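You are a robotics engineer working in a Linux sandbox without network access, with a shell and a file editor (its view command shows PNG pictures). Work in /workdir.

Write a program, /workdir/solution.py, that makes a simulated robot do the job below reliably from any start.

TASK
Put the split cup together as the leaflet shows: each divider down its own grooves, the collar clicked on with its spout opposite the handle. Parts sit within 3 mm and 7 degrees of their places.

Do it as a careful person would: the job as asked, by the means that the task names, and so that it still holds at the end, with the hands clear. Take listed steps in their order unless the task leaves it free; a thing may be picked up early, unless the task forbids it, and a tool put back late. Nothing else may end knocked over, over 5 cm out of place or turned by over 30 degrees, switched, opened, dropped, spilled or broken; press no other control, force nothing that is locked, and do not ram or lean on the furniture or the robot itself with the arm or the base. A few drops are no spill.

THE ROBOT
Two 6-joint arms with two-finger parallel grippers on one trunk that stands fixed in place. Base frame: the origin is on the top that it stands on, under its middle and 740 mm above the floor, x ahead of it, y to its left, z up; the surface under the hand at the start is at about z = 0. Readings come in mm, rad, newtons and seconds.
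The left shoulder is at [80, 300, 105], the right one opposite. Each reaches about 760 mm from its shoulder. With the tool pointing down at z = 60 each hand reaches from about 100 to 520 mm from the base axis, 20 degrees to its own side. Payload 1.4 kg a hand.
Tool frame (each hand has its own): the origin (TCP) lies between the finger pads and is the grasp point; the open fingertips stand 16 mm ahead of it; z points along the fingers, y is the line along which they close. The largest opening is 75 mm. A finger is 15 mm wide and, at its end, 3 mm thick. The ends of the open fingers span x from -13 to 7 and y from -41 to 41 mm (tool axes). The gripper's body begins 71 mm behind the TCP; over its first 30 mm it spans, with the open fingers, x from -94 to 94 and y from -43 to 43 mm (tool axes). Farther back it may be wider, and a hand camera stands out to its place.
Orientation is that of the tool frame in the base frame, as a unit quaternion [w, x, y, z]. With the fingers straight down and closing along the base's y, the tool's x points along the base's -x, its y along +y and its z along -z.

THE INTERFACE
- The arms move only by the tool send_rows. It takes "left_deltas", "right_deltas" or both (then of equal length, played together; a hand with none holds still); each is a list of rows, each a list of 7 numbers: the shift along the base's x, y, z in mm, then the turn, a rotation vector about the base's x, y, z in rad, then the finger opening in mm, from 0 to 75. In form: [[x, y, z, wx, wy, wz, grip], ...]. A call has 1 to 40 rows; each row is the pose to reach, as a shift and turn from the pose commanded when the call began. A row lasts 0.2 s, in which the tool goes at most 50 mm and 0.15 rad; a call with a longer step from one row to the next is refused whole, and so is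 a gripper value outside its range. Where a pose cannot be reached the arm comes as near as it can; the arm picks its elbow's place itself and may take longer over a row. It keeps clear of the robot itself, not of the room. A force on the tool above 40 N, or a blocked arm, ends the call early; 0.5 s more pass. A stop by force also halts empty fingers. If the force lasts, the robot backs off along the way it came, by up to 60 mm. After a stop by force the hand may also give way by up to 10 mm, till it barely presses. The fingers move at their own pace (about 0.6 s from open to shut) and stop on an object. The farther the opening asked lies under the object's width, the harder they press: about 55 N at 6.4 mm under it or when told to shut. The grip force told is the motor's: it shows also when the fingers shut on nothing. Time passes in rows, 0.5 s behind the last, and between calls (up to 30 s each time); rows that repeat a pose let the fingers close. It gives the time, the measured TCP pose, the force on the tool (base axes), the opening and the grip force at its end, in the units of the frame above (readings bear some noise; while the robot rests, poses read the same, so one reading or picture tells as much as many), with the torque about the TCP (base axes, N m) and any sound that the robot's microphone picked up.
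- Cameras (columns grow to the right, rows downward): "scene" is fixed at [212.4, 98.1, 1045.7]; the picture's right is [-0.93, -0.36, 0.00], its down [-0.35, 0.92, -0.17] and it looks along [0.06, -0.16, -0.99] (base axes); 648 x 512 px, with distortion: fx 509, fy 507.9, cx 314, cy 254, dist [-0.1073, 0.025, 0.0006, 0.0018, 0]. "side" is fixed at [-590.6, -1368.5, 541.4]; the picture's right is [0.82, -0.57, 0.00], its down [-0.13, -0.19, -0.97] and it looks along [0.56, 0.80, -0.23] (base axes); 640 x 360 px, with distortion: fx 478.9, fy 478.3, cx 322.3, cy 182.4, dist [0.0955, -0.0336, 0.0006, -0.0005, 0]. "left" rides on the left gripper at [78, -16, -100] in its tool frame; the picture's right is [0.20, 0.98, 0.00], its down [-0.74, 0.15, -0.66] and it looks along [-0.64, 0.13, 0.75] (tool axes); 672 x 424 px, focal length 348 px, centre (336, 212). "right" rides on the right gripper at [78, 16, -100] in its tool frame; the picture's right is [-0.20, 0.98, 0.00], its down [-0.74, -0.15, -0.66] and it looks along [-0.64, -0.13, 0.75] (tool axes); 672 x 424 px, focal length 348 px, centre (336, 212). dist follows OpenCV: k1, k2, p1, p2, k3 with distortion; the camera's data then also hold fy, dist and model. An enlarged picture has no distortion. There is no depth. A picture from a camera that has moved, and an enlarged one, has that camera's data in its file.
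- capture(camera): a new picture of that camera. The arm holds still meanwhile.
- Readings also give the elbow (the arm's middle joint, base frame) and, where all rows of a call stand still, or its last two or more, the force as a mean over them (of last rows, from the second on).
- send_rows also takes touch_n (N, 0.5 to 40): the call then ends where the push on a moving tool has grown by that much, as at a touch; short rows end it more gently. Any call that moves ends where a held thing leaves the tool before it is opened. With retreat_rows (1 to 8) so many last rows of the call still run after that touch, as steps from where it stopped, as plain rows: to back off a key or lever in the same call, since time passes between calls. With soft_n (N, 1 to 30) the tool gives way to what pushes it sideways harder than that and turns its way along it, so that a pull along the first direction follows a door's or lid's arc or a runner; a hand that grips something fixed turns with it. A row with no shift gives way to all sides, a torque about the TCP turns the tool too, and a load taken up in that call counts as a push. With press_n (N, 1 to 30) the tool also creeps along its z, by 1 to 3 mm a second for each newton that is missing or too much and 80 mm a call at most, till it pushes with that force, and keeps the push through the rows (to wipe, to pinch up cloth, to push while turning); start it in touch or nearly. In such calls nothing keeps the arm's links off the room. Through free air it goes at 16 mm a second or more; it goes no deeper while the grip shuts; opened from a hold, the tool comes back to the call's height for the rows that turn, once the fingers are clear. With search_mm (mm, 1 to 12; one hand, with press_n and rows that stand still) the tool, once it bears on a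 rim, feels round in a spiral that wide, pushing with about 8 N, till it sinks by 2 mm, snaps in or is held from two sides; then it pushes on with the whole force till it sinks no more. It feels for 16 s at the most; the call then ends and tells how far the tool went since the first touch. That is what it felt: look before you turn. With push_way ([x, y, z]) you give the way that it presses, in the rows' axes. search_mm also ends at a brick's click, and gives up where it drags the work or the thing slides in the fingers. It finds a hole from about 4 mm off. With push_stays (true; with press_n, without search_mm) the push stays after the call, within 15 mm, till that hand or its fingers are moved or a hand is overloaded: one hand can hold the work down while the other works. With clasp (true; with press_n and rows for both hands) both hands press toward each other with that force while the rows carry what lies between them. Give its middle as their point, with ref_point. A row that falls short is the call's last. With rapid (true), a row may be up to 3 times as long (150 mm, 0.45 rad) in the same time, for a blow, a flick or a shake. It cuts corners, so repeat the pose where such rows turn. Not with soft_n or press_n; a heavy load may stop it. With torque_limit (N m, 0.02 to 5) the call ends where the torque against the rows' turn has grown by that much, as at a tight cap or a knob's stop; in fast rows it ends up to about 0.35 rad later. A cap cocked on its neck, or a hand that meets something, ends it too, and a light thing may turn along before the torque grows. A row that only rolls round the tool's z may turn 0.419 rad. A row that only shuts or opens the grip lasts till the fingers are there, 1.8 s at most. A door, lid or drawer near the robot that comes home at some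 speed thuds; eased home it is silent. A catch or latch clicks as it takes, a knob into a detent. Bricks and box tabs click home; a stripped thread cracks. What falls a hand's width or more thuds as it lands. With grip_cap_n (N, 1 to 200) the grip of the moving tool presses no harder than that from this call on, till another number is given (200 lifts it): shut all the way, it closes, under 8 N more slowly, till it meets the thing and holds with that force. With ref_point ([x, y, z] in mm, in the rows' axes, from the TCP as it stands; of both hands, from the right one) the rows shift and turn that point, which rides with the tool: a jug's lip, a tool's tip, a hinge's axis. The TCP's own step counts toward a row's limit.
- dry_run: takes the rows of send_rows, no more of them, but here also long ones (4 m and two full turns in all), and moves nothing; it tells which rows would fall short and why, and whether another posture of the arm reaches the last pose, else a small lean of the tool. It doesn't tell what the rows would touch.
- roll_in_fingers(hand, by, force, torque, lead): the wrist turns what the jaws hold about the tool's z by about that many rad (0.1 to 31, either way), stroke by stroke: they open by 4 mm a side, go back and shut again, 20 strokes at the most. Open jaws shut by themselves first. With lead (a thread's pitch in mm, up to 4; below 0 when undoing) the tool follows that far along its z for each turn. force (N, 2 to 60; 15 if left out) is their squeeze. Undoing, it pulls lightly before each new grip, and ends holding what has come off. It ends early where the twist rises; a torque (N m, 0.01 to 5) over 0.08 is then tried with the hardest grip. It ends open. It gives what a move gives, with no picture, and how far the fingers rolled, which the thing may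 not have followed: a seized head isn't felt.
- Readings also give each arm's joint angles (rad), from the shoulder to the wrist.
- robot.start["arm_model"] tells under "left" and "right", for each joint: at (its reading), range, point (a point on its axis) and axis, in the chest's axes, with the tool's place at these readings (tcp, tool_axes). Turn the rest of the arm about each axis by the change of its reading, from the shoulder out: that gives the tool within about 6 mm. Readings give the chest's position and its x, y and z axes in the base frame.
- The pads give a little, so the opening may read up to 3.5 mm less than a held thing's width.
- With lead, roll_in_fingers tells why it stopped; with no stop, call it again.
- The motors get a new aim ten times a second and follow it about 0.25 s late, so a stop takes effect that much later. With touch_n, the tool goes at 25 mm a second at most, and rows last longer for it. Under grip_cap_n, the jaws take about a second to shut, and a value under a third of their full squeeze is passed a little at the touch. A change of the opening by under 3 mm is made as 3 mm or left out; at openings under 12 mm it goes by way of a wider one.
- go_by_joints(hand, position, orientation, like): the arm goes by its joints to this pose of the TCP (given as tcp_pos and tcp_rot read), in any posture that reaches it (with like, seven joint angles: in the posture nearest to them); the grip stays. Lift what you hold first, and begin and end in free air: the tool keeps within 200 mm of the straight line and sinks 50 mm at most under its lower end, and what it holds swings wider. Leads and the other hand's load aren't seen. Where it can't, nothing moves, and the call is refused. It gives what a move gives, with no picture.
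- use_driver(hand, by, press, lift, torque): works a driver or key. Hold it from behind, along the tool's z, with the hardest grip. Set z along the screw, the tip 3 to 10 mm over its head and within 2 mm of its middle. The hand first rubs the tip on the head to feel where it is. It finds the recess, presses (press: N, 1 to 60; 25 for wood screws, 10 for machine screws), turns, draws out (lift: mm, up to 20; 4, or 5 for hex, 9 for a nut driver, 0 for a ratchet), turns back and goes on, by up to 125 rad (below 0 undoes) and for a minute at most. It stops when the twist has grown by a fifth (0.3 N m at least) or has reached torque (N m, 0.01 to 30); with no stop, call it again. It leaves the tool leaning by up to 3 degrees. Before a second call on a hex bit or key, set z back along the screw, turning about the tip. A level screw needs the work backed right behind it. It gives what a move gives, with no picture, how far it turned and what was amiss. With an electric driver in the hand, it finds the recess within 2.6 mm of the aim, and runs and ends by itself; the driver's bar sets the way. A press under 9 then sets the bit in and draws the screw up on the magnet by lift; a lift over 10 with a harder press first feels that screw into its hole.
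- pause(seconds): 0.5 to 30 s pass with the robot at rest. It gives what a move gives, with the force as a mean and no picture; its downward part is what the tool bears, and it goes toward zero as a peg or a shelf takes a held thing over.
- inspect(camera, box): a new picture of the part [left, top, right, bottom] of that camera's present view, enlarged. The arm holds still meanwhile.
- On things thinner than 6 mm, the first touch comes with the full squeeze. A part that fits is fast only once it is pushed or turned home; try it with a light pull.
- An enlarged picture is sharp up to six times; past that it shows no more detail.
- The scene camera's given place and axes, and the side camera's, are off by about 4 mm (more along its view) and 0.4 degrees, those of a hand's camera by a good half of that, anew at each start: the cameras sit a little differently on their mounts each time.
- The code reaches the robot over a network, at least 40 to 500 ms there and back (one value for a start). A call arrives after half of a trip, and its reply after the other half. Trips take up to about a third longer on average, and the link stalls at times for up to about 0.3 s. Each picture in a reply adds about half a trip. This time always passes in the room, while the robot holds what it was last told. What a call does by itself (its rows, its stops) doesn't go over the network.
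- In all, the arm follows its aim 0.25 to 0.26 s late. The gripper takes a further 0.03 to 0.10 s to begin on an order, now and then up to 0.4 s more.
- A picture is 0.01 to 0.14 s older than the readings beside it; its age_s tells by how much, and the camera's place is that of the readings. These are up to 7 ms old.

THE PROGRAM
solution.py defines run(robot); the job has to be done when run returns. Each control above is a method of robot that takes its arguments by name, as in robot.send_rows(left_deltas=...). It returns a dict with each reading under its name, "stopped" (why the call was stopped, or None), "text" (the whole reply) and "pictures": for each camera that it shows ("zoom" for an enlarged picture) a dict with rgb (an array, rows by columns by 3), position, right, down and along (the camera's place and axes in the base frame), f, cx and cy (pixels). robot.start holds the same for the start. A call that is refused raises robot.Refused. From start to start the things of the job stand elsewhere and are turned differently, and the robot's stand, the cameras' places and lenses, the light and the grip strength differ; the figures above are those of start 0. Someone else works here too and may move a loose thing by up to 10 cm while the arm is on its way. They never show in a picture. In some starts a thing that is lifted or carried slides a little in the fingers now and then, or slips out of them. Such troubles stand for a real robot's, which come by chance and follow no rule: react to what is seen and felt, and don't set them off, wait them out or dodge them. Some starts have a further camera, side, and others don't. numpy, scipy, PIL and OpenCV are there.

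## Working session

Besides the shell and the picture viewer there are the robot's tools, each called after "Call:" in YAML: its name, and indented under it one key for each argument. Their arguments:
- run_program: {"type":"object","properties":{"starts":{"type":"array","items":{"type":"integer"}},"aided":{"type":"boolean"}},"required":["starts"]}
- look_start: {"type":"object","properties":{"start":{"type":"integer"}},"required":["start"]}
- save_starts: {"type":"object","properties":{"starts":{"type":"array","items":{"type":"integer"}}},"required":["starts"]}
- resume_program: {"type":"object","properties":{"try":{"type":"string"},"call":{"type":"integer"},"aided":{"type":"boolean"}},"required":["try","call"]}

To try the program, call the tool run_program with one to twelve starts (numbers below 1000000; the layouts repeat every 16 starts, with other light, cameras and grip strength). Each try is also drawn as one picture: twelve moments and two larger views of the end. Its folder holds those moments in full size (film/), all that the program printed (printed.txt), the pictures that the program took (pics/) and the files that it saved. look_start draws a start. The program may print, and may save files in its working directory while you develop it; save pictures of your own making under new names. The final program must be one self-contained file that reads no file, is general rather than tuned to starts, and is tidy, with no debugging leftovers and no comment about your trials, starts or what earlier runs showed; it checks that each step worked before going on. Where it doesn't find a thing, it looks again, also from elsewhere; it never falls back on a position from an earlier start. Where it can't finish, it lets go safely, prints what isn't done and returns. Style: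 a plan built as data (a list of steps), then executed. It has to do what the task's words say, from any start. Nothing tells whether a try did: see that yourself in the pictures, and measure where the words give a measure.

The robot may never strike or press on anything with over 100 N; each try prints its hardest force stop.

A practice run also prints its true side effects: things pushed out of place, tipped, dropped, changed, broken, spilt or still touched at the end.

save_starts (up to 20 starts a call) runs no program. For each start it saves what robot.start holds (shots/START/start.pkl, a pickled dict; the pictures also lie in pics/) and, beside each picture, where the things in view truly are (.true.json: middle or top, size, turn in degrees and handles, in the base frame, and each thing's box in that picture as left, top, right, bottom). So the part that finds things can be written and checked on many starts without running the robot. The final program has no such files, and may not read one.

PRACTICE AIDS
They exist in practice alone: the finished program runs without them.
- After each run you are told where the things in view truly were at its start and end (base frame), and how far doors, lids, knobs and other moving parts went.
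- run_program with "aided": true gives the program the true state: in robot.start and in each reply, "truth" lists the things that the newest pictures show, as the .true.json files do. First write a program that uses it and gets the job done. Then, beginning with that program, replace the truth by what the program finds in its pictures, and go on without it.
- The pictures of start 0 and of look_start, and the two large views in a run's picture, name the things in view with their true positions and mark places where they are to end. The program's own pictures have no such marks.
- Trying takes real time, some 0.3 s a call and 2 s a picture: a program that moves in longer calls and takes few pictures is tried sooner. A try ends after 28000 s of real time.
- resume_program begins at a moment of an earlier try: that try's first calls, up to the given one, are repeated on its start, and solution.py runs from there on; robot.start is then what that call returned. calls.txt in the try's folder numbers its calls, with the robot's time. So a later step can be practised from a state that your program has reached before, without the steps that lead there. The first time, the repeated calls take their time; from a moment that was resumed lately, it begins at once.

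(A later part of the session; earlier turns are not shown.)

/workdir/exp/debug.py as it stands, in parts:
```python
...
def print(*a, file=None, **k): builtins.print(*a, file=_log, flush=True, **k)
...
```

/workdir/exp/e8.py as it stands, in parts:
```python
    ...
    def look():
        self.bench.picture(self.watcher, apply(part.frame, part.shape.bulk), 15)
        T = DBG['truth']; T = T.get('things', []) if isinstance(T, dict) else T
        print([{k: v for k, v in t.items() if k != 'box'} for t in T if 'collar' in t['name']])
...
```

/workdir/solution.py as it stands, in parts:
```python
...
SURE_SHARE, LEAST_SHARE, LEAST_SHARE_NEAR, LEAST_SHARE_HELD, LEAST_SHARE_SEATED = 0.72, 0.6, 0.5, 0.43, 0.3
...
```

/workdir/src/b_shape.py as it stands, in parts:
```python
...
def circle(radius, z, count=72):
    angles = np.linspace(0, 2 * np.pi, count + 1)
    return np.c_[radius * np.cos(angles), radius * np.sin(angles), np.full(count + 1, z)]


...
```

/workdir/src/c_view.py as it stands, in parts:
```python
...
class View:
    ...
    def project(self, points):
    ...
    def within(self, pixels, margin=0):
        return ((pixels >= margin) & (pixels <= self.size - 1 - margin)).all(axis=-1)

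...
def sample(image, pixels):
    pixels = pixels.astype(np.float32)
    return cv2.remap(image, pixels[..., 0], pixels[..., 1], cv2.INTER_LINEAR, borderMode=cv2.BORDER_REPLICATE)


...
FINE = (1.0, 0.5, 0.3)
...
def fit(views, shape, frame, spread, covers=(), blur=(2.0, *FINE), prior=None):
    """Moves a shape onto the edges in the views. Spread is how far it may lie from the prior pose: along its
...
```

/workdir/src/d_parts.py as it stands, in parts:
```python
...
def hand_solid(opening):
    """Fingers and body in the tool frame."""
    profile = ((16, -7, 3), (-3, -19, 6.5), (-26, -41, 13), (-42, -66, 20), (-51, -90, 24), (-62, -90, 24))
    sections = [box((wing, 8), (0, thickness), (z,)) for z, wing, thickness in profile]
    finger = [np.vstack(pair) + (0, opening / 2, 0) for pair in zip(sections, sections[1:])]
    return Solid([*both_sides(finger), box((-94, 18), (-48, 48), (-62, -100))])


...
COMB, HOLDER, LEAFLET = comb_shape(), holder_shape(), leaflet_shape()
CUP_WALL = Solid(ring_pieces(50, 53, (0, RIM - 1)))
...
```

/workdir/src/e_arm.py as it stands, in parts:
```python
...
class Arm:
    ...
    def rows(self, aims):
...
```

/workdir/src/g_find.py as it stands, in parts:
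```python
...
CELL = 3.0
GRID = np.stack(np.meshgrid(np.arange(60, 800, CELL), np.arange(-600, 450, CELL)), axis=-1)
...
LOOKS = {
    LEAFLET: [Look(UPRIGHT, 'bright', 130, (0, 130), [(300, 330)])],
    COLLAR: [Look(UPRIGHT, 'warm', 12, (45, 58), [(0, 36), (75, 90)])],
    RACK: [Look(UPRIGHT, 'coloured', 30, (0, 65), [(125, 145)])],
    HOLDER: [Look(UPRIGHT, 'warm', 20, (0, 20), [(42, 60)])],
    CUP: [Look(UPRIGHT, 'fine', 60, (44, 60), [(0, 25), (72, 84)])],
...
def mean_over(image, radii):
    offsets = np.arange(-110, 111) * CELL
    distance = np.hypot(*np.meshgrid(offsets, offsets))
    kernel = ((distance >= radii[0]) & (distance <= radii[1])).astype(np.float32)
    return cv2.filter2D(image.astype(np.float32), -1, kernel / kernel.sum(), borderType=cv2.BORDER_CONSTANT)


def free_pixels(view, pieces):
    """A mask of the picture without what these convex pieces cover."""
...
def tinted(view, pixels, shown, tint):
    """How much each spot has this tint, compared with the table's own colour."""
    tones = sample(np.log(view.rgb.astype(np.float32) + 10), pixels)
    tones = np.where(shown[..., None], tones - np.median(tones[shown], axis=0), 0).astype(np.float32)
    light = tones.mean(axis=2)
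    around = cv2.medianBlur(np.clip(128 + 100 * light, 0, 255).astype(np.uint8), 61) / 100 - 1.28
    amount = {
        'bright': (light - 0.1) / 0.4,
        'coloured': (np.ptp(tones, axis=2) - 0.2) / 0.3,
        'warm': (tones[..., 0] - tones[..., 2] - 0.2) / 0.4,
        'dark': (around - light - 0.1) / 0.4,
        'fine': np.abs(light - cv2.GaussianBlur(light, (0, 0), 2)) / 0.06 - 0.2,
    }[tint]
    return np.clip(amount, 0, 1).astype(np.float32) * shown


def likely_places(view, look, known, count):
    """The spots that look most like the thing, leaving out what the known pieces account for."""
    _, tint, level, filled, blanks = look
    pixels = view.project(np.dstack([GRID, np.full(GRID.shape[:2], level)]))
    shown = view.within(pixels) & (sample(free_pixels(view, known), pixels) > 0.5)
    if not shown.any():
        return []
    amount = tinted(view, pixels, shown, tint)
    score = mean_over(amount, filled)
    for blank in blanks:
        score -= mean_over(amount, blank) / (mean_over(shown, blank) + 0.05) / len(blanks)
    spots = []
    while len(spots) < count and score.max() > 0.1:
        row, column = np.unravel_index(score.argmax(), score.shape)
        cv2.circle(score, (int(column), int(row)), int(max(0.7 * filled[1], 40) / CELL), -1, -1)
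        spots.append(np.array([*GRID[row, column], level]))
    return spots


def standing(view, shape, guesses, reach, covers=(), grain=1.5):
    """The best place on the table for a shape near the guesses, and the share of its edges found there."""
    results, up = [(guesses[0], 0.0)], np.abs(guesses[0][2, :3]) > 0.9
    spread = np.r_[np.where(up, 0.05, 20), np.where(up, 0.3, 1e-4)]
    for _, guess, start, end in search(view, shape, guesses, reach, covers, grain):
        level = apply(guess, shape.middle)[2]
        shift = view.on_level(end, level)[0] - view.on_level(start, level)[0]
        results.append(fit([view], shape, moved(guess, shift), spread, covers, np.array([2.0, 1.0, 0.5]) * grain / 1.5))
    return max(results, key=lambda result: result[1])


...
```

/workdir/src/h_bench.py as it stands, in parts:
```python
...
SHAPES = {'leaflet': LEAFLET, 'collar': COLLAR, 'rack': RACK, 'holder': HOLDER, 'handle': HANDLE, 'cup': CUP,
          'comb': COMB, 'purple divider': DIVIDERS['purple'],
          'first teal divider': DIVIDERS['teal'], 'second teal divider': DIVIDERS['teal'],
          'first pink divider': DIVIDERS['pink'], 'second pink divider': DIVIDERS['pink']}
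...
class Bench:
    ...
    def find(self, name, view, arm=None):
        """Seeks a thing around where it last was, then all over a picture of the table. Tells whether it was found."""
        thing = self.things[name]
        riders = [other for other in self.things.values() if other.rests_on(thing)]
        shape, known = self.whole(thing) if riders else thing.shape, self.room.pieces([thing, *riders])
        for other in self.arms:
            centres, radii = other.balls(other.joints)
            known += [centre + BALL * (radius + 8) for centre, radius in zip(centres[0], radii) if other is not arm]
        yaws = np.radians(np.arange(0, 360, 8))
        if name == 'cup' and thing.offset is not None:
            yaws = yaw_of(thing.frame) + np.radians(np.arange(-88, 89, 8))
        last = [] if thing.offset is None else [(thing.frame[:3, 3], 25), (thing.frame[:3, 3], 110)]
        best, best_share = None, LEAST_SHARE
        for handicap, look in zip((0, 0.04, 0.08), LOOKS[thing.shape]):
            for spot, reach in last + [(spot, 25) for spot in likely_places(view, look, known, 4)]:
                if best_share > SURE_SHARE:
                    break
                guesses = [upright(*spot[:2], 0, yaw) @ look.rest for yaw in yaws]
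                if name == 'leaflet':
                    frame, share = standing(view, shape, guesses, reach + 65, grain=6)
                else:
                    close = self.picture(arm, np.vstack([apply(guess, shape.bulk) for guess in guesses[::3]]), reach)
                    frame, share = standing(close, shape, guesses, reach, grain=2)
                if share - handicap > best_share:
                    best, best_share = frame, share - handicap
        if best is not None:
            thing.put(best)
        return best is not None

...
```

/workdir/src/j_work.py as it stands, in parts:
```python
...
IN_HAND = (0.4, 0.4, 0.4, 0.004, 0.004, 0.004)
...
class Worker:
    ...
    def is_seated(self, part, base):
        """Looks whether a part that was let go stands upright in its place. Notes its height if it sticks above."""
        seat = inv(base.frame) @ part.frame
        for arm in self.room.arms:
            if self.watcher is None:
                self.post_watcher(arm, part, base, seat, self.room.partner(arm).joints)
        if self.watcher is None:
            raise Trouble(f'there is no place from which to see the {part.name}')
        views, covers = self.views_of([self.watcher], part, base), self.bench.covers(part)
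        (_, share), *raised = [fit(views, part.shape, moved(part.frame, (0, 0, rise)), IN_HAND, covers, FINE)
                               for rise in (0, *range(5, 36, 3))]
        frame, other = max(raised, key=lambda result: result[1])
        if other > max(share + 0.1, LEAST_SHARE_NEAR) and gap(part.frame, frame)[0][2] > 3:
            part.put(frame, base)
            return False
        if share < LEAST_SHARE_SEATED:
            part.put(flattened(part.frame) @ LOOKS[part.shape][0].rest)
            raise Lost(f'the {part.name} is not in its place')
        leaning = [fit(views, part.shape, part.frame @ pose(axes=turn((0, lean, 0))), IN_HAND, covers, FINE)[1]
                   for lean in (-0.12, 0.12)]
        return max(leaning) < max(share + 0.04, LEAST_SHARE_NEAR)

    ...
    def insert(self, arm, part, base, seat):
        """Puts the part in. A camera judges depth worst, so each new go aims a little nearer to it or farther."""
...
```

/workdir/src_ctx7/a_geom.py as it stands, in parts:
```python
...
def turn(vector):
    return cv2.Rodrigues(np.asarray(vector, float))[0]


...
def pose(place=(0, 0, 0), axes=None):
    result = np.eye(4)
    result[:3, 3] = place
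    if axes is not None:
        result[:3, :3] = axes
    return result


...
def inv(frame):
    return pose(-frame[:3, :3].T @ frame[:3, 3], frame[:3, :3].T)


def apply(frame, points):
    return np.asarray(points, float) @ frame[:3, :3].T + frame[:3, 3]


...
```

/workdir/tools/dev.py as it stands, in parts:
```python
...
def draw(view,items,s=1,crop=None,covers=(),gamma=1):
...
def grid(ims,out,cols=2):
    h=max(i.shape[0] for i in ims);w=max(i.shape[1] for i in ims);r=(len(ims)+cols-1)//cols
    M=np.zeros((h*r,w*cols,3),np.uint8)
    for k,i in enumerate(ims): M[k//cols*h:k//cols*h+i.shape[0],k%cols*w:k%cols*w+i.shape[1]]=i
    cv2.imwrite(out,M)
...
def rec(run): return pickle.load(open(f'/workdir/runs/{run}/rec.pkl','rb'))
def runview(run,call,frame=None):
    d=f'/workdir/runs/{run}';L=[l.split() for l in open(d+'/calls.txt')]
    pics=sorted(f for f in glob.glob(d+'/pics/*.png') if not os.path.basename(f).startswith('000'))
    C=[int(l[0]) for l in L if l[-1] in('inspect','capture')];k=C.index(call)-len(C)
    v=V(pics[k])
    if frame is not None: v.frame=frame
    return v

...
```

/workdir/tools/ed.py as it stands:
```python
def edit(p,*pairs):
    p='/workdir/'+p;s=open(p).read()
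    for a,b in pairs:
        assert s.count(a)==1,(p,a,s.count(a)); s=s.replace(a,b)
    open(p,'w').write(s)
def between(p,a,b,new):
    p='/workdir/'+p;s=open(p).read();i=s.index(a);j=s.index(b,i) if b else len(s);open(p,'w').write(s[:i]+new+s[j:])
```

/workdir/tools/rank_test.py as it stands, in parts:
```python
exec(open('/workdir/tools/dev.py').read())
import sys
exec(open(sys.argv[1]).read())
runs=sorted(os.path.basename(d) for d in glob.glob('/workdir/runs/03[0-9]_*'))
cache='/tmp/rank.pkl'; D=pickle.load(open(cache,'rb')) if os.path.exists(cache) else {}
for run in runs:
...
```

```bash
cd /workdir && for v in "(0,18),[(36,48),(50,68)]" "(0,15),[(35,50)]" "(0,12),[(32,44),(50,68)]"; do echo "LOOKS[HANDLE][0]=Look(UPRIGHT,'dark',35,$v)" > /tmp/p.py; echo $v; python3 tools/rank_test.py /tmp/p.py handle; done
cat > /tmp/p.py <<'EOF'
import inspect
src=open('/workdir/src/g_find.py').read(); i=src.index('def likely_places'); j=src.index('def standing')
exec(src[i:j].replace("score -= mean_over(amount, blank) / (mean_over(shown, blank) + 0.05) / len(blanks)","score -= mean_over(np.where(shown, amount, 0.6), blank) / len(blanks)"))
EOF
python3 tools/rank_test.py /tmp/p.py handle cup collar holder
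cat > /tmp/p.py <<'EOF'
src=open('/workdir/src/g_find.py').read(); i=src.index('def likely_places'); j=src.index('def standing')
exec(src[i:j].replace("score -= mean_over(amount, blank) / (mean_over(shown, blank) + 0.05) / len(blanks)","score -= 1.6*mean_over(amount, blank) / (mean_over(shown, blank) + 0.05) / len(blanks)"))
EOF
python3 tools/rank_test.py /tmp/p.py handle cup collar holder; grep "find holder" runs/030_start78/log.txt
```

```text
(0,18),[(36,48),(50,68)]
handle [54  3  0  2  1] [('start81', 4), ('start97', 3), ('start119', 3)]
(0,15),[(35,50)]
handle [47 10  0  1  1  0  0  0  0  0  0  0  1] [('start81', 4), ('start97', 3), ('start119', 99)]
(0,12),[(32,44),(50,68)]
handle [34 21  2  1  1  0  0  0  0  1] [('start81', 4), ('start92', 2), ('start95', 2), ('start97', 3), ('start119', 9)]
handle [55  3  1  1] [('start81', 3), ('start119', 2)]
cup [60] []
collar [58  0  0  0  0  0  0  0  1  0  0  0  1] [('start86', 99), ('start118', 8)]
holder [58  1  0  0  0  0  0  0  0  0  0  0  1] [('start78', 99)]
handle [56  1  2  1] [('start81', 3), ('start97', 2), ('start119', 2)]
cup [59  0  0  0  0  0  0  0  0  0  0  0  1] [('start78', 99)]
collar [60] []
holder [58  1  0  0  0  0  0  0  0  0  0  0  1] [('start78', 99)]
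#7 find holder False last share 0.53 
#13 find holder True last share 0.89 [ 276.3 -352.8   -0. ] y-0.4 t[ 0. -0.]
```

```bash
cd /workdir && cat > /tmp/t.py <<'EOF'
exec(open('/workdir/tools/dev.py').read())
D=pickle.load(open('/tmp/rank.pkl','rb')); ims=[]
for run,name in (('031_start81','handle'),('034_start119','handle'),('030_start78','holder')):
    v=runview(run,3); known,xy=D[run][name]; look=LOOKS[SHAPES[name]][0]
    px=v.project(np.dstack([GRID,np.full(GRID.shape[:2],look.level)])); shown=v.within(px)&(sample(free_pixels(v,known),px)>.5)
    am=tinted(v,px,shown,look.tint); a=sample(v.rgb,px)[:,:,::-1].copy(); b=cv2.cvtColor((am*255).astype(np.uint8),cv2.COLOR_GRAY2BGR); b[~shown]=(90,0,0)
    for k,s in enumerate(likely_places(v,look,known,6)): cv2.putText(b,str(k),tuple(((s[:2]-GRID[0,0])/CELL).astype(int)),0,.5,(0,255,255),1)
    cv2.circle(b,tuple(((xy-GRID[0,0])/CELL).astype(int)),16,(0,0,255),1); ims+=[a,b]
grid(ims,'v/m.png',6)
EOF
python3 /tmp/t.py
```

```text
(no output)
```

View /workdir/v/m.png

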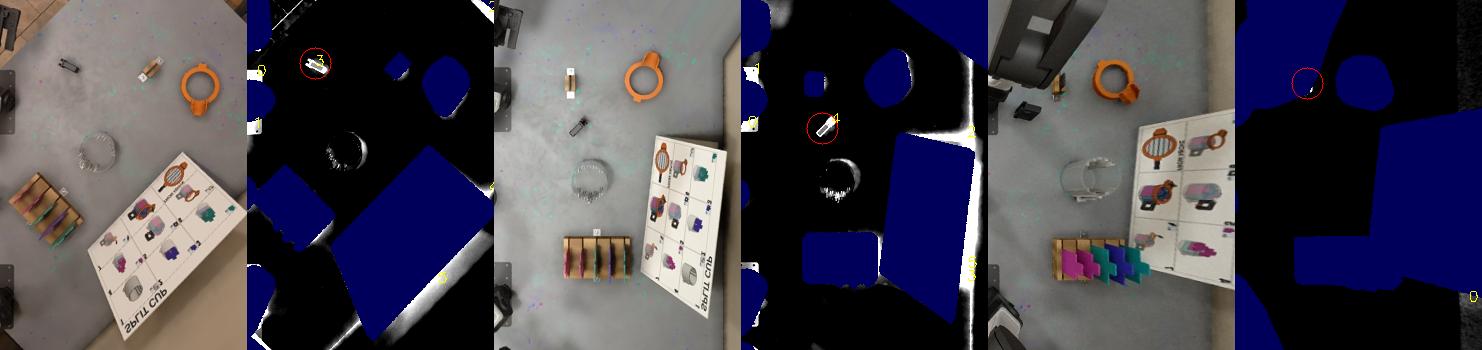

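```bash
cd /workdir && cat > /tmp/e.py <<'EOF'
import sys
sys.path.insert(0,'tools')
from ed import edit, between
edit('src/g_find.py',
("""        'dark': (around - light - 0.1) / 0.4,
""","""        'dark': (around - cv2.morphologyEx(light, cv2.MORPH_OPEN, np.ones((7, 7))) - 0.1) / 0.4,
"""))
edit('src/h_bench.py',("likely_places(view, look, known, 4)","likely_places(view, look, known, 6)"))
EOF
python3 /tmp/e.py; python3 tools/rank_test.py /tmp/none.py handle; sed -n 1,200p tools/fallen_test.py | head -30; grep -n "SEATED comb False" -B8 -A22 runs/034_start124/log.txt | grep -v "^[0-9]*-    #" | cut -c1-190
```

```text
handle [54  4  1  1] [('start81', 3), ('start119', 2)]
exec(open('/workdir/tools/dev.py').read())
import sys
rng=np.random.default_rng(int(sys.argv[1]))
for n,(x,y) in [(0,(311,70)),(21,(354,-159)),(4,(383,-204)),(8,(496,-202)),(1,(230,-230)),(3,(230,-60)),(5,(250,-240)),(1,(260,-60))]:
    b=fake_bench(n);w=Planner(b.room);part,base=b.things['handle'],b.things['cup'];st=PLAN[5]
    for s_ in PLAN[:5]: b.things[s_.part].put(base.frame@s_.seat,base)
    part.put(upright(x,y,0,rng.uniform(0,6.3))@LOOKS[HANDLE][1].rest);seats=[base.frame@st.seat];o='';t0=time.time()
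    try:
        for k in range(5):
            (lee,arm,G,tg),fin=w.choose(part,seats);o+=f' [{lee:.0f}] {arm.side[0]} w{G.width} {G.name[1:]} '+('' if fin else f"-> {tg[:2,3].round()} {'lies' if tilt_of(tg)>.8 else 'up'};")
            part.put(tg,base if fin else None)
            if fin: break
    except Trouble as e: o+=str(e)
    print(n,x,y,o,f'{time.time()-t0:.0f}s',flush=True)
185-  held comb x2 share 0.45 tool-in-part [-1.5 -0.6 25.7] pitch 12.0 w 4.2 F [2.9 2.5 2.5] REL [61.3 -0.8 35.3] y-0.0 t[-0.5 -0.6] 
187-  #284 right sees collar share 0.79 hand off [-0.4 -0.   1. ] [-0.   0.4  0. ]
188-  held comb x2 share 0.51 tool-in-part [-1.5 -1.  25.6] pitch 12.0 w 4.2 F [2.2 2.5 1.8] REL [62.7 -0.1 19.6] y-0.0 t[0.2 0.6] 
192-  #291 left sees collar share 0.79 thing moved [ 0. -1. -0.] [0.  0.  0.2]
193:  SEATED comb False [ 0.2  0.4 -0.9] 0.51 
194-#292 t=884 CHOOSE comb: right lee 11 w 5 pitch 12 bearing 90 final True to [ 335.1 -120.1   97.9] y-91.8 t[-0.  0.]
195-  #292 travel right -> [ 322.3 -116.   171.3] off [ 1.2 -3.6  6.1] 
196-  #293 right sees cup share 0.77 hand off [ 0.7 -0.4  0.2] [-0.   0.1 -0.2]
197-  #295 right sees cup share 0.76 hand off [-1.1  1.1 -0.1] [0.2 0.1 0.4]
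198-  #299 travel left -> [298.4  21.  212. ] off [0. 0. 0.] 
199-  #300 left sees collar share 0.79 thing moved [-0.1 -0.8  0. ] [ 0. -0.  0.]
200-  #302 travel right -> [ 335.5 -119.4  168.8] off [-0.4 -1.4 -0.4] 
201-  #302 travel left -> [298.4  21.  212. ] off [0. 0. 0.] 
202-  #304 right sees collar share 0.80 hand off [ 1.1 -1.5 -0.7] [ 0.1 -0.3 -0.5]
203-  held comb x2 share 0.74 tool-in-part [-1.3  0.1 29.7] pitch 12.5 w 4.2 F [-4.1 -4.  -4.4] REL [63.3  1.5 54.5] y-0.2 t[0.1 0.2] 
205-  #309 right sees collar share 0.78 hand off [-0.3  1.1 -0.3] [-0.1 -0.2  0.4]
206-  held comb x2 share 0.58 tool-in-part [-1.6  0.4 29.3] pitch 12.2 w 4.2 F [5.2 3.6 3.1] REL [61.1 -0.8 33.7] y0.3 t[-0.1 -0.3] 
208-  #314 right sees collar share 0.79 hand off [-0.4 -0.   0.7] [-0.2  0.4 -0. ]
209-  held comb x2 share 0.57 tool-in-part [-1.4  0.4 29.7] pitch 12.2 w 4.2 F [2.7 2.7 3.1] REL [62.4 -0.6 19.7] y-0.1 t[-0.4 -0. ] 
212-  SEATED comb True [-0.  -0.3  0.1] 0.61 
213-  #323 travel left -> [188.  424.8 208.7] off [0.6 1.9 0.8] 
214-  #325 travel right -> [  94.9 -483.2  217.6] off [ 1.9 -1.8 -0.4] 
215-END calls 325 t=946
```

```bash
cd /workdir && cat > tools/lean_test.py <<'EOF'
exec(open('/workdir/tools/dev.py').read())
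import sys
runs=sorted(os.path.basename(d) for d in glob.glob('/workdir/runs/03[0-9]_*')); rows=[]; IM={}
for run in runs:
    R=[r for r in rec(run) if r['kind']=='seated' and r['part']=='comb']
    for k,r in enumerate(R):
        T=r['things']; v=runview(run,r['calls'][0],r['views'][0]); F=T['comb']
        cov=[(hand_solid(w),f,2.) for f,w in r['hands']]+[(SHAPES[n].solid,f,.4) for n,f in T.items() if n!='comb']+[(CUP_WALL,T['cup'],0.)]
        fits=[fit([v],COMB,F@pose(axes=turn((0,l,0))),IN_HAND,cov,FINE) for l in(-.12,-.06,0,.06,.12)]; s=np.array([f[1] for f in fits])
        e=apply(inv(F),v.eye); az=np.degrees(np.arctan2(abs(e[1]),abs(e[0]))); el=np.degrees(np.arctan2(e[2],np.hypot(*e[:2])))
        m=max(s[0],s[4])-s[2]; rows.append((m,f"{run[2:]:13s}{'retaken' if k<len(R)-1 else '':8s}{s} m {m:.2f} az {az:.0f} el {el:.0f} d {np.linalg.norm(e):.0f}"))
        px=v.project(apply(F,COMB.bulk)); c=px.mean(0); h=np.ptp(px,axis=0).max()*.75
        IM[rows[-1][1]]=cv2.resize(draw(v,[(COMB,F)],covers=cov,crop=(max(c[0]-h,0),max(c[1]-h,0),c[0]+h,c[1]+h),gamma=.6),(330,330))
rows.sort(reverse=True)
for m,t in rows[:16]: print(t)
print(np.round([m for m,_ in rows[16:]],2))
ims=[]
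for m,t in rows[:12]: im=IM[t]; cv2.putText(im,t[:20],(3,15),0,.5,(255,255,255),1); ims.append(im)
grid(ims,'v/m.png',4)
EOF
python3 tools/lean_test.py
```

```text
4_start124   retaken [0.65 0.6  0.51 0.47 0.47] m 0.14 az 25 el 36 d 309
1_start84    retaken [0.4  0.49 0.54 0.58 0.64] m 0.09 az 32 el 34 d 327
4_start122   retaken [0.59 0.58 0.51 0.45 0.41] m 0.08 az 23 el 37 d 308
2_start96    retaken [0.54 0.6  0.64 0.67 0.7 ] m 0.06 az 27 el 32 d 309
2_start97            [0.55 0.59 0.62 0.64 0.64] m 0.02 az 31 el 24 d 313
2_start102           [0.42 0.49 0.49 0.51 0.49] m 0.00 az 18 el 34 d 321
4_start124           [0.6  0.64 0.61 0.61 0.54] m -0.01 az 25 el 36 d 309
0_start70            [0.5  0.58 0.59 0.65 0.58] m -0.02 az 34 el 31 d 327
2_start91            [0.59 0.66 0.65 0.64 0.63] m -0.02 az 35 el 21 d 385
3_start106           [0.62 0.63 0.64 0.64 0.54] m -0.02 az 32 el 30 d 304
0_start75            [0.5  0.5  0.52 0.48 0.47] m -0.02 az 13 el 32 d 317
4_start119           [0.51 0.54 0.54 0.53 0.49] m -0.03 az 25 el 33 d 321
1_start81            [0.41 0.42 0.44 0.43 0.4 ] m -0.03 az 11 el 32 d 322
2_start92            [0.49 0.52 0.52 0.53 0.47] m -0.04 az 29 el 32 d 311
4_start136           [0.64 0.68 0.68 0.61 0.56] m -0.04 az 33 el 36 d 293
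1_start80            [0.61 0.65 0.65 0.64 0.58] m -0.04 az 27 el 33 d 298
[-0.04 -0.05 -0.05 -0.06 -0.06 -0.06 -0.06 -0.06 -0.06 -0.06 -0.07 -0.07 -0.07 -0.08 -0.08 -0.08 -0.08 -0.08 -0.09 -0.09 -0.09 -0.09 -0.09 -0.1  -0.1  -0.1  -0.1  -0.1  -0.1  -0.11 -0.11 -0.11 -0.11
 -0.11 -0.11 -0.11 -0.12 -0.12 -0.12 -0.12 -0.13 -0.13 -0.14 -0.15 -0.17 -0.17 -0.2 ]
```

View /workdir/v/m.png

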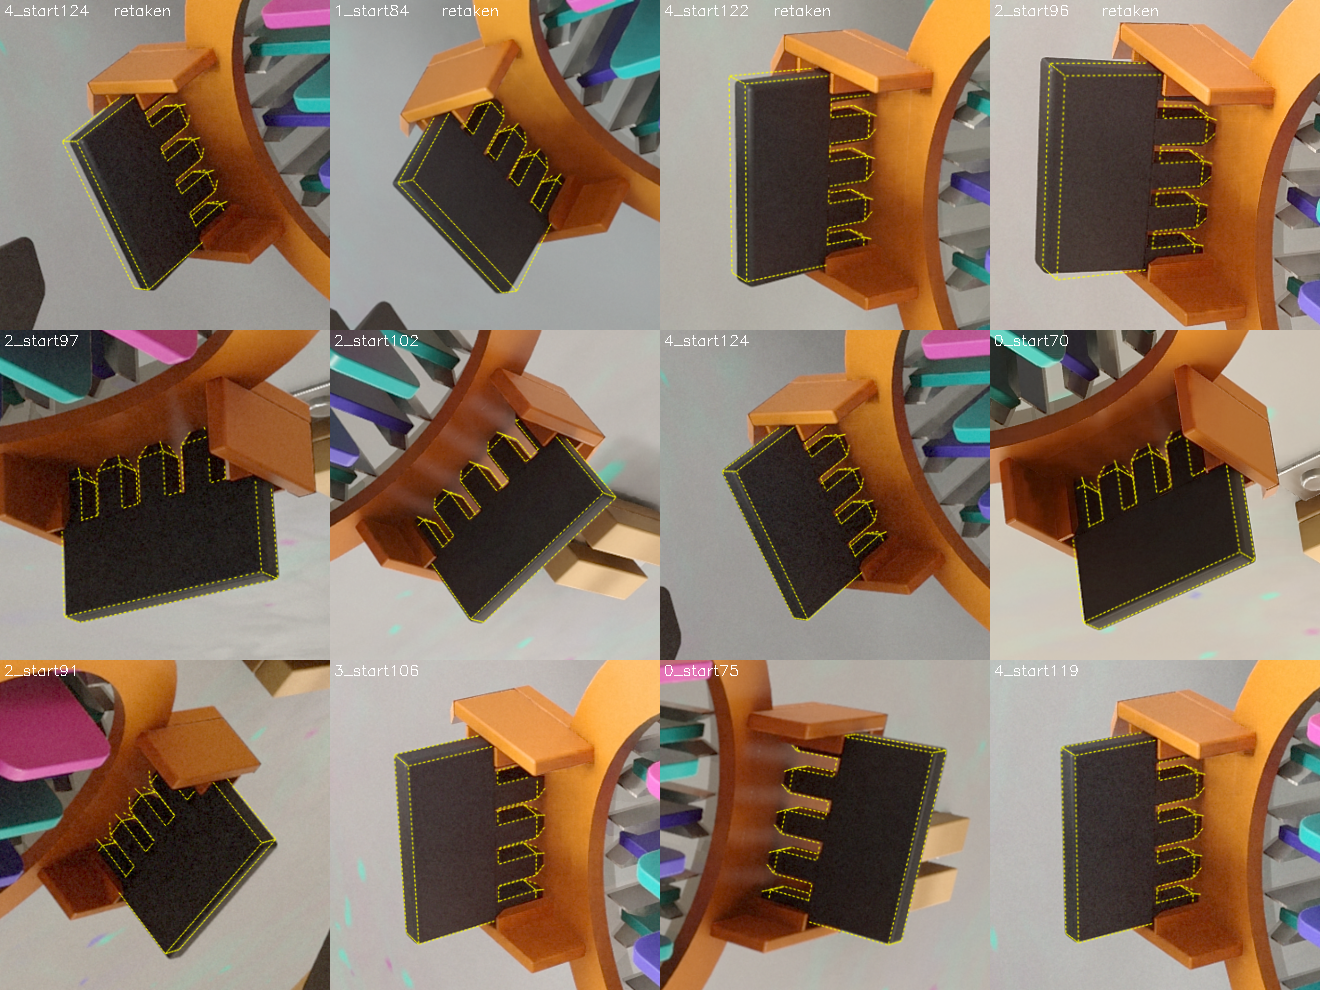

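```bash
cd /workdir && cat > /tmp/e.py <<'EOF'
import sys
sys.path.insert(0,'tools')
from ed import edit, between
edit('src/j_work.py',("max(share + 0.04, LEAST_SHARE_NEAR)","max(share + 0.03, LEAST_SHARE_NEAR)"))
EOF
python3 /tmp/e.py && sh tools/build.sh && cp solution.py final_a.py
wc -l solution.py; awk 'length>120' solution.py | wc -l; grep -n "open(\|pickle\|imwrite\|DBG\|truth\|TODO\|debug\|import " solution.py; grep -n "print(" solution.py; grep -n "#" solution.py | grep -v "# --" ; python3 -m pyflakes solution.py 2>&1 | head; python3 - <<'EOF'
import ast,re
s=open('/workdir/solution.py').read(); t=ast.parse(s)
names=[n.name for n in ast.walk(t) if isinstance(n,(ast.FunctionDef,ast.ClassDef))]+[x.id for n in t.body if isinstance(n,ast.Assign) for tg in n.targets for x in ast.walk(tg) if isinstance(x,ast.Name)]
print('unused:',[n for n in set(names) if len(re.findall(r'\b'+n+r'\b',s))<2])
EOF
```

```text
1859 solution.py
0
2:import copy
3:import itertools
4:from collections import Counter, namedtuple
6:import cv2
7:import numpy as np
8:from scipy.spatial import ConvexHull
9:from scipy.spatial.transform import Rotation
1818:                print(f'Trying again: {trouble}.')
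1831:                print(f'The {arm.side} arm stays where it is: {trouble}.')
1858:        print(f'Stopped: {trouble}. Not done: ' + ', '.join(dict.fromkeys(step.part for step in to_do)) + '.')
300:# How much of a thing's edges has to be found.
425:# Origins lie at the foot. In the finished cup all x axes point from the handle to the spout.
953:# How a thing may rest on the table and how it then looks from above: its tint, at which height, and between
954:# which radii it has that tint and has not.
1265:# Which arm goes to which bearing for a look, and whether its own camera or the scene camera takes it.
1271:# A grasp has a name, the tool's pose in the part's frame, and the opening before, while and after holding.
1273:# grasps serve to fit a part, rescues likewise once it lies on the table, spare ones only to shift it or stand it up.
1274:# turns: the ways round in which it fits.
1275:# heights: above its seat, where it arrives, is lined up, is checked and is let go.
1276:# guides: its points that enter first; slack: how far off they may be lined up, along its x and y.
1277:# lead_in: how far along its x the middle of the way in lies from its seat.
1278:# own_look: whether the holding hand's camera can see it and its seat; play: how it may lie off in the hand.
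python3.13: No module named pyflakes
unused: ['run']
```

Call:
run_program:
  starts: [125,126,127,128,129,130,131,132,133,134,135,139]

```text
start 125: the program ran to its end; ended at 488 s after 270 calls; force stops 0; side effects: none; picture: runs/035_start125/film.png
truly, at the start (base frame, mm): purple divider middle [399.0, 180.0, 62.0], turned -90.0 degrees; teal divider middle [357.0, 180.0, 62.0], turned -90.0 degrees; teal divider middle [441.0, 180.0, 62.0], turned -90.0 degrees; pink divider middle [273.0, 180.0, 62.0], turned -90.0 degrees; pink divider middle [315.0, 180.0, 62.0], turned -90.0 degrees; black handle middle [472.0, -161.0, 32.0], turned -83.0 degrees; flow comb middle [278.0, -350.0, 24.0], turned 0.0 degrees; spout collar middle [443.0, -345.0, 14.0], turned 156.0 degrees; split cup middle [338.0, -52.0, 48.0], turned -90.0 degrees; cup leaflet middle [633.0, 25.0, 133.0], turned -95.0 degrees
truly, at the end (base frame, mm): purple divider middle [339.0, -57.0, 59.0], turned -91.0 degrees; teal divider middle [356.0, -59.0, 59.0], turned -91.0 degrees; teal divider middle [323.0, -58.0, 59.0], turned -91.0 degrees; pink divider middle [373.0, -58.0, 59.0], turned -91.0 degrees; pink divider middle [305.0, -57.0, 59.0], turned -91.0 degrees; black handle middle [341.0, 24.0, 51.0], turned -91.0 degrees; flow comb middle [338.0, -120.0, 115.0], turned -91.0 degrees; spout collar middle [339.0, -69.0, 99.0], turned -91.0 degrees

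start 126: the program ran to its end; ended at 545 s after 313 calls; force stops 0; side effects: none; picture: runs/035_start126/film.png
truly, at the start (base frame, mm): purple divider middle [399.0, 180.0, 62.0], turned -90.0 degrees; teal divider middle [357.0, 180.0, 62.0], turned -90.0 degrees; teal divider middle [441.0, 180.0, 62.0], turned -90.0 degrees; pink divider middle [273.0, 180.0, 62.0], turned -90.0 degrees; pink divider middle [315.0, 180.0, 62.0], turned -90.0 degrees; black handle middle [172.0, -258.0, 32.0], turned -164.0 degrees; flow comb middle [278.0, -350.0, 24.0], turned 0.0 degrees; spout collar middle [453.0, -356.0, 14.0], turned 51.0 degrees; split cup middle [338.0, -52.0, 48.0], turned -90.0 degrees; cup leaflet middle [602.0, -2.0, 133.0], turned -84.0 degrees
truly, at the end (base frame, mm): purple divider middle [342.0, -59.0, 59.0], turned -90.0 degrees; teal divider middle [325.0, -59.0, 59.0], turned -90.0 degrees; teal divider middle [358.0, -58.0, 59.0], turned -90.0 degrees; pink divider middle [308.0, -57.0, 59.0], turned -90.0 degrees; pink divider middle [376.0, -58.0, 59.0], turned -90.0 degrees; black handle middle [342.0, 24.0, 51.0], turned -90.0 degrees; flow comb middle [341.0, -120.0, 115.0], turned -90.0 degrees; spout collar middle [342.0, -70.0, 99.0], turned -90.0 degrees

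start 127: the program ran to its end; ended at 552 s after 309 calls; force stops 0; side effects: none; picture: runs/035_start127/film.png
truly, at the start (base frame, mm): purple divider middle [399.0, 180.0, 62.0], turned -90.0 degrees; teal divider middle [357.0, 180.0, 62.0], turned -90.0 degrees; teal divider middle [441.0, 180.0, 62.0], turned -90.0 degrees; pink divider middle [273.0, 180.0, 62.0], turned -90.0 degrees; pink divider middle [315.0, 180.0, 62.0], turned -90.0 degrees; black handle middle [204.0, -375.0, 32.0], turned 137.0 degrees; flow comb middle [278.0, -350.0, 24.0], turned 0.0 degrees; spout collar middle [358.0, -224.0, 14.0], turned 159.0 degrees; split cup middle [338.0, -52.0, 48.0], turned -90.0 degrees; cup leaflet middle [627.0, -32.0, 133.0], turned -94.0 degrees
truly, at the end (base frame, mm): purple divider middle [340.0, -58.0, 59.0], turned -91.0 degrees; teal divider middle [324.0, -59.0, 59.0], turned -91.0 degrees; teal divider middle [358.0, -60.0, 59.0], turned -91.0 degrees; pink divider middle [307.0, -57.0, 59.0], turned -91.0 degrees; pink divider middle [374.0, -59.0, 59.0], turned -91.0 degrees; black handle middle [342.0, 24.0, 51.0], turned -91.0 degrees; flow comb middle [340.0, -120.0, 115.0], turned 89.0 degrees; spout collar middle [340.0, -70.0, 99.0], turned -91.0 degrees

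start 128: the program ran to its end; ended at 437 s after 278 calls; force stops 0; side effects: none; picture: runs/035_start128/film.png
truly, at the start (base frame, mm): purple divider middle [399.0, 180.0, 62.0], turned -90.0 degrees; teal divider middle [357.0, 180.0, 62.0], turned -90.0 degrees; teal divider middle [441.0, 180.0, 62.0], turned -90.0 degrees; pink divider middle [273.0, 180.0, 62.0], turned -90.0 degrees; pink divider middle [315.0, 180.0, 62.0], turned -90.0 degrees; black handle middle [428.0, -196.0, 32.0], turned -55.0 degrees; flow comb middle [278.0, -350.0, 24.0], turned 0.0 degrees; spout collar middle [524.0, -347.0, 14.0], turned -130.0 degrees; split cup middle [338.0, -52.0, 48.0], turned -90.0 degrees; cup leaflet middle [652.0, 13.0, 133.0], turned -90.0 degrees
truly, at the end (base frame, mm): purple divider middle [338.0, -58.0, 59.0], turned -91.0 degrees; teal divider middle [321.0, -58.0, 59.0], turned -91.0 degrees; teal divider middle [355.0, -59.0, 59.0], turned -91.0 degrees; pink divider middle [304.0, -58.0, 59.0], turned -91.0 degrees; pink divider middle [372.0, -59.0, 59.0], turned -91.0 degrees; black handle middle [339.0, 24.0, 51.0], turned -91.0 degrees; flow comb middle [337.0, -121.0, 115.0], turned 89.0 degrees; spout collar middle [338.0, -70.0, 99.0], turned -91.0 degrees

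start 129: the program ran to its end; ended at 521 s after 308 calls; force stops 0; side effects: none; picture: runs/035_start129/film.png
truly, at the start (base frame, mm): purple divider middle [225.0, 56.0, 62.0], turned -45.0 degrees; teal divider middle [196.0, 26.0, 62.0], turned -45.0 degrees; teal divider middle [255.0, 85.0, 62.0], turned -45.0 degrees; pink divider middle [136.0, -34.0, 62.0], turned -45.0 degrees; pink divider middle [166.0, -4.0, 62.0], turned -45.0 degrees; black handle middle [266.0, -409.0, 32.0], turned -154.0 degrees; flow comb middle [515.0, -404.0, 24.0], turned 45.0 degrees; spout collar middle [662.0, -343.0, 14.0], turned 96.0 degrees; cup leaflet middle [536.0, 67.0, 133.0], turned -46.0 degrees; split cup middle [347.0, -152.0, 48.0], turned -45.0 degrees
truly, at the end (base frame, mm): purple divider middle [360.0, -159.0, 59.0], turned -44.0 degrees; teal divider middle [372.0, -147.0, 59.0], turned -44.0 degrees; teal divider middle [350.0, -172.0, 59.0], turned -44.0 degrees; pink divider middle [385.0, -136.0, 59.0], turned -44.0 degrees; pink divider middle [338.0, -184.0, 59.0], turned -44.0 degrees; black handle middle [302.0, -102.0, 51.0], turned -44.0 degrees; flow comb middle [407.0, -201.0, 115.0], turned 137.0 degrees; spout collar middle [369.0, -167.0, 99.0], turned -43.0 degrees; split cup middle [356.0, -154.0, 48.0], turned -44.0 degrees
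Trying again: the right arm cannot reach there.

start 130: the program ran to its end; ended at 490 s after 282 calls; force stops 0; side effects: none; picture: runs/035_start130/film.png
truly, at the start (base frame, mm): purple divider middle [399.0, 180.0, 62.0], turned -90.0 degrees; teal divider middle [357.0, 180.0, 62.0], turned -90.0 degrees; teal divider middle [441.0, 180.0, 62.0], turned -90.0 degrees; pink divider middle [273.0, 180.0, 62.0], turned -90.0 degrees; pink divider middle [315.0, 180.0, 62.0], turned -90.0 degrees; black handle middle [453.0, -101.0, 32.0], turned 11.0 degrees; flow comb middle [278.0, -350.0, 24.0], turned 0.0 degrees; spout collar middle [401.0, -370.0, 14.0], turned 54.0 degrees; split cup middle [338.0, -52.0, 48.0], turned -90.0 degrees; cup leaflet middle [610.0, -64.0, 133.0], turned -90.0 degrees
truly, at the end (base frame, mm): purple divider middle [343.0, -57.0, 59.0], turned -90.0 degrees; teal divider middle [326.0, -57.0, 59.0], turned -90.0 degrees; teal divider middle [360.0, -57.0, 59.0], turned -90.0 degrees; pink divider middle [309.0, -56.0, 59.0], turned -90.0 degrees; pink divider middle [377.0, -57.0, 59.0], turned -90.0 degrees; black handle middle [344.0, 25.0, 51.0], turned -90.0 degrees; flow comb middle [344.0, -120.0, 115.0], turned -89.0 degrees; spout collar middle [343.0, -69.0, 99.0], turned -90.0 degrees

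start 131: the program ran to its end; ended at 513 s after 284 calls; force stops 0; side effects: none; picture: runs/035_start131/film.png
truly, at the start (base frame, mm): purple divider middle [399.0, 180.0, 62.0], turned -90.0 degrees; teal divider middle [357.0, 180.0, 62.0], turned -90.0 degrees; teal divider middle [441.0, 180.0, 62.0], turned -90.0 degrees; pink divider middle [273.0, 180.0, 62.0], turned -90.0 degrees; pink divider middle [315.0, 180.0, 62.0], turned -90.0 degrees; black handle middle [469.0, -151.0, 32.0], turned 88.0 degrees; flow comb middle [278.0, -350.0, 24.0], turned 0.0 degrees; spout collar middle [405.0, -330.0, 14.0], turned 118.0 degrees; split cup middle [338.0, -52.0, 48.0], turned -90.0 degrees; cup leaflet middle [645.0, -54.0, 133.0], turned -88.0 degrees
truly, at the end (base frame, mm): purple divider middle [340.0, -61.0, 59.0], turned -90.0 degrees; teal divider middle [323.0, -59.0, 59.0], turned -90.0 degrees; teal divider middle [357.0, -60.0, 59.0], turned -90.0 degrees; pink divider middle [306.0, -59.0, 59.0], turned -90.0 degrees; pink divider middle [374.0, -59.0, 59.0], turned -90.0 degrees; black handle middle [340.0, 23.0, 51.0], turned -90.0 degrees; flow comb middle [339.0, -121.0, 115.0], turned 90.0 degrees; spout collar middle [340.0, -71.0, 99.0], turned -90.0 degrees

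start 132: the program ran to its end; ended at 580 s after 307 calls; force stops 0; side effects: none; picture: runs/035_start132/film.png
truly, at the start (base frame, mm): purple divider middle [399.0, 180.0, 62.0], turned -90.0 degrees; teal divider middle [357.0, 180.0, 62.0], turned -90.0 degrees; teal divider middle [441.0, 180.0, 62.0], turned -90.0 degrees; pink divider middle [273.0, 180.0, 62.0], turned -90.0 degrees; pink divider middle [315.0, 180.0, 62.0], turned -90.0 degrees; black handle middle [317.0, -167.0, 32.0], turned -66.0 degrees; flow comb middle [278.0, -350.0, 24.0], turned 0.0 degrees; spout collar middle [453.0, -368.0, 14.0], turned 177.0 degrees; split cup middle [338.0, -52.0, 48.0], turned -90.0 degrees; cup leaflet middle [593.0, 32.0, 133.0], turned -92.0 degrees
truly, at the end (base frame, mm): purple divider middle [339.0, -58.0, 59.0], turned -89.0 degrees; teal divider middle [322.0, -58.0, 59.0], turned -89.0 degrees; teal divider middle [357.0, -59.0, 59.0], turned -89.0 degrees; pink divider middle [306.0, -58.0, 59.0], turned -89.0 degrees; pink divider middle [373.0, -58.0, 59.0], turned -89.0 degrees; black handle middle [338.0, 24.0, 51.0], turned -89.0 degrees; flow comb middle [339.0, -120.0, 115.0], turned -89.0 degrees; spout collar middle [339.0, -70.0, 99.0], turned -89.0 degrees

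start 133: the program ran to its end; ended at 525 s after 296 calls; force stops 0; side effects: none; picture: runs/035_start133/film.png
truly, at the start (base frame, mm): purple divider middle [399.0, 180.0, 62.0], turned -90.0 degrees; teal divider middle [357.0, 180.0, 62.0], turned -90.0 degrees; teal divider middle [441.0, 180.0, 62.0], turned -90.0 degrees; pink divider middle [273.0, 180.0, 62.0], turned -90.0 degrees; pink divider middle [315.0, 180.0, 62.0], turned -90.0 degrees; black handle middle [278.0, -160.0, 32.0], turned 37.0 degrees; flow comb middle [278.0, -350.0, 24.0], turned 0.0 degrees; spout collar middle [388.0, -265.0, 14.0], turned 88.0 degrees; split cup middle [338.0, -52.0, 48.0], turned -90.0 degrees; cup leaflet middle [611.0, -27.0, 133.0], turned -91.0 degrees
truly, at the end (base frame, mm): purple divider middle [340.0, -58.0, 59.0], turned -89.0 degrees; teal divider middle [324.0, -59.0, 59.0], turned -89.0 degrees; teal divider middle [358.0, -60.0, 59.0], turned -89.0 degrees; pink divider middle [307.0, -59.0, 59.0], turned -90.0 degrees; pink divider middle [375.0, -60.0, 59.0], turned -90.0 degrees; black handle middle [340.0, 24.0, 51.0], turned -89.0 degrees; flow comb middle [341.0, -121.0, 115.0], turned -90.0 degrees; spout collar middle [341.0, -70.0, 99.0], turned -90.0 degrees

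start 134: the program ran to its end; ended at 545 s after 315 calls; force stops 0; side effects: none; picture: runs/035_start134/film.png
truly, at the start (base frame, mm): purple divider middle [225.0, 56.0, 62.0], turned -45.0 degrees; teal divider middle [196.0, 26.0, 62.0], turned -45.0 degrees; teal divider middle [255.0, 85.0, 62.0], turned -45.0 degrees; pink divider middle [136.0, -34.0, 62.0], turned -45.0 degrees; pink divider middle [166.0, -4.0, 62.0], turned -45.0 degrees; black handle middle [525.0, -185.0, 32.0], turned 60.0 degrees; flow comb middle [515.0, -404.0, 24.0], turned 45.0 degrees; spout collar middle [223.0, -429.0, 14.0], turned 131.0 degrees; split cup middle [347.0, -152.0, 48.0], turned -45.0 degrees; cup leaflet middle [558.0, 60.0, 133.0], turned -46.0 degrees
truly, at the end (base frame, mm): purple divider middle [352.0, -157.0, 59.0], turned -45.0 degrees; teal divider middle [363.0, -144.0, 59.0], turned -45.0 degrees; teal divider middle [340.0, -169.0, 59.0], turned -45.0 degrees; pink divider middle [375.0, -132.0, 59.0], turned -45.0 degrees; pink divider middle [327.0, -181.0, 59.0], turned -45.0 degrees; black handle middle [293.0, -98.0, 51.0], turned -45.0 degrees; flow comb middle [396.0, -199.0, 115.0], turned 136.0 degrees; spout collar middle [360.0, -164.0, 99.0], turned -44.0 degrees; split cup middle [346.0, -151.0, 48.0], turned -45.0 degrees

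start 135: the program ran to its end; ended at 536 s after 292 calls; force stops 0; side effects: none; picture: runs/035_start135/film.png
truly, at the start (base frame, mm): purple divider middle [399.0, 180.0, 62.0], turned -90.0 degrees; teal divider middle [357.0, 180.0, 62.0], turned -90.0 degrees; teal divider middle [441.0, 180.0, 62.0], turned -90.0 degrees; pink divider middle [273.0, 180.0, 62.0], turned -90.0 degrees; pink divider middle [315.0, 180.0, 62.0], turned -90.0 degrees; black handle middle [303.0, -215.0, 32.0], turned -45.0 degrees; flow comb middle [278.0, -350.0, 24.0], turned 0.0 degrees; spout collar middle [506.0, -368.0, 14.0], turned -71.0 degrees; split cup middle [338.0, -52.0, 48.0], turned -90.0 degrees; cup leaflet middle [611.0, 30.0, 133.0], turned -83.0 degrees
truly, at the end (base frame, mm): purple divider middle [341.0, -62.0, 59.0], turned -92.0 degrees; teal divider middle [324.0, -60.0, 59.0], turned -92.0 degrees; teal divider middle [358.0, -62.0, 59.0], turned -92.0 degrees; pink divider middle [308.0, -61.0, 59.0], turned -92.0 degrees; pink divider middle [375.0, -63.0, 59.0], turned -92.0 degrees; black handle middle [344.0, 21.0, 51.0], turned -92.0 degrees; flow comb middle [339.0, -123.0, 115.0], turned -92.0 degrees; spout collar middle [341.0, -72.0, 99.0], turned -92.0 degrees

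start 139: the program ran to its end; ended at 529 s after 267 calls; force stops 0; side effects: none; picture: runs/035_start139/film.png
truly, at the start (base frame, mm): purple divider middle [225.0, 56.0, 62.0], turned -45.0 degrees; teal divider middle [196.0, 26.0, 62.0], turned -45.0 degrees; teal divider middle [255.0, 85.0, 62.0], turned -45.0 degrees; pink divider middle [136.0, -34.0, 62.0], turned -45.0 degrees; pink divider middle [166.0, -4.0, 62.0], turned -45.0 degrees; black handle middle [225.0, -162.0, 32.0], turned 108.0 degrees; flow comb middle [515.0, -404.0, 24.0], turned 45.0 degrees; spout collar middle [552.0, -282.0, 14.0], turned -71.0 degrees; split cup middle [347.0, -152.0, 48.0], turned -45.0 degrees; cup leaflet middle [501.0, 60.0, 133.0], turned -46.0 degrees
truly, at the end (base frame, mm): purple divider middle [357.0, -161.0, 59.0], turned -46.0 degrees; teal divider middle [369.0, -149.0, 59.0], turned -46.0 degrees; teal divider middle [344.0, -173.0, 59.0], turned -46.0 degrees; pink divider middle [381.0, -138.0, 59.0], turned -46.0 degrees; pink divider middle [333.0, -185.0, 59.0], turned -46.0 degrees; black handle middle [299.0, -101.0, 51.0], turned -46.0 degrees; flow comb middle [398.0, -207.0, 115.0], turned 132.0 degrees; spout collar middle [364.0, -169.0, 99.0], turned -48.0 degrees; split cup middle [351.0, -155.0, 48.0], turned -46.0 degrees
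```

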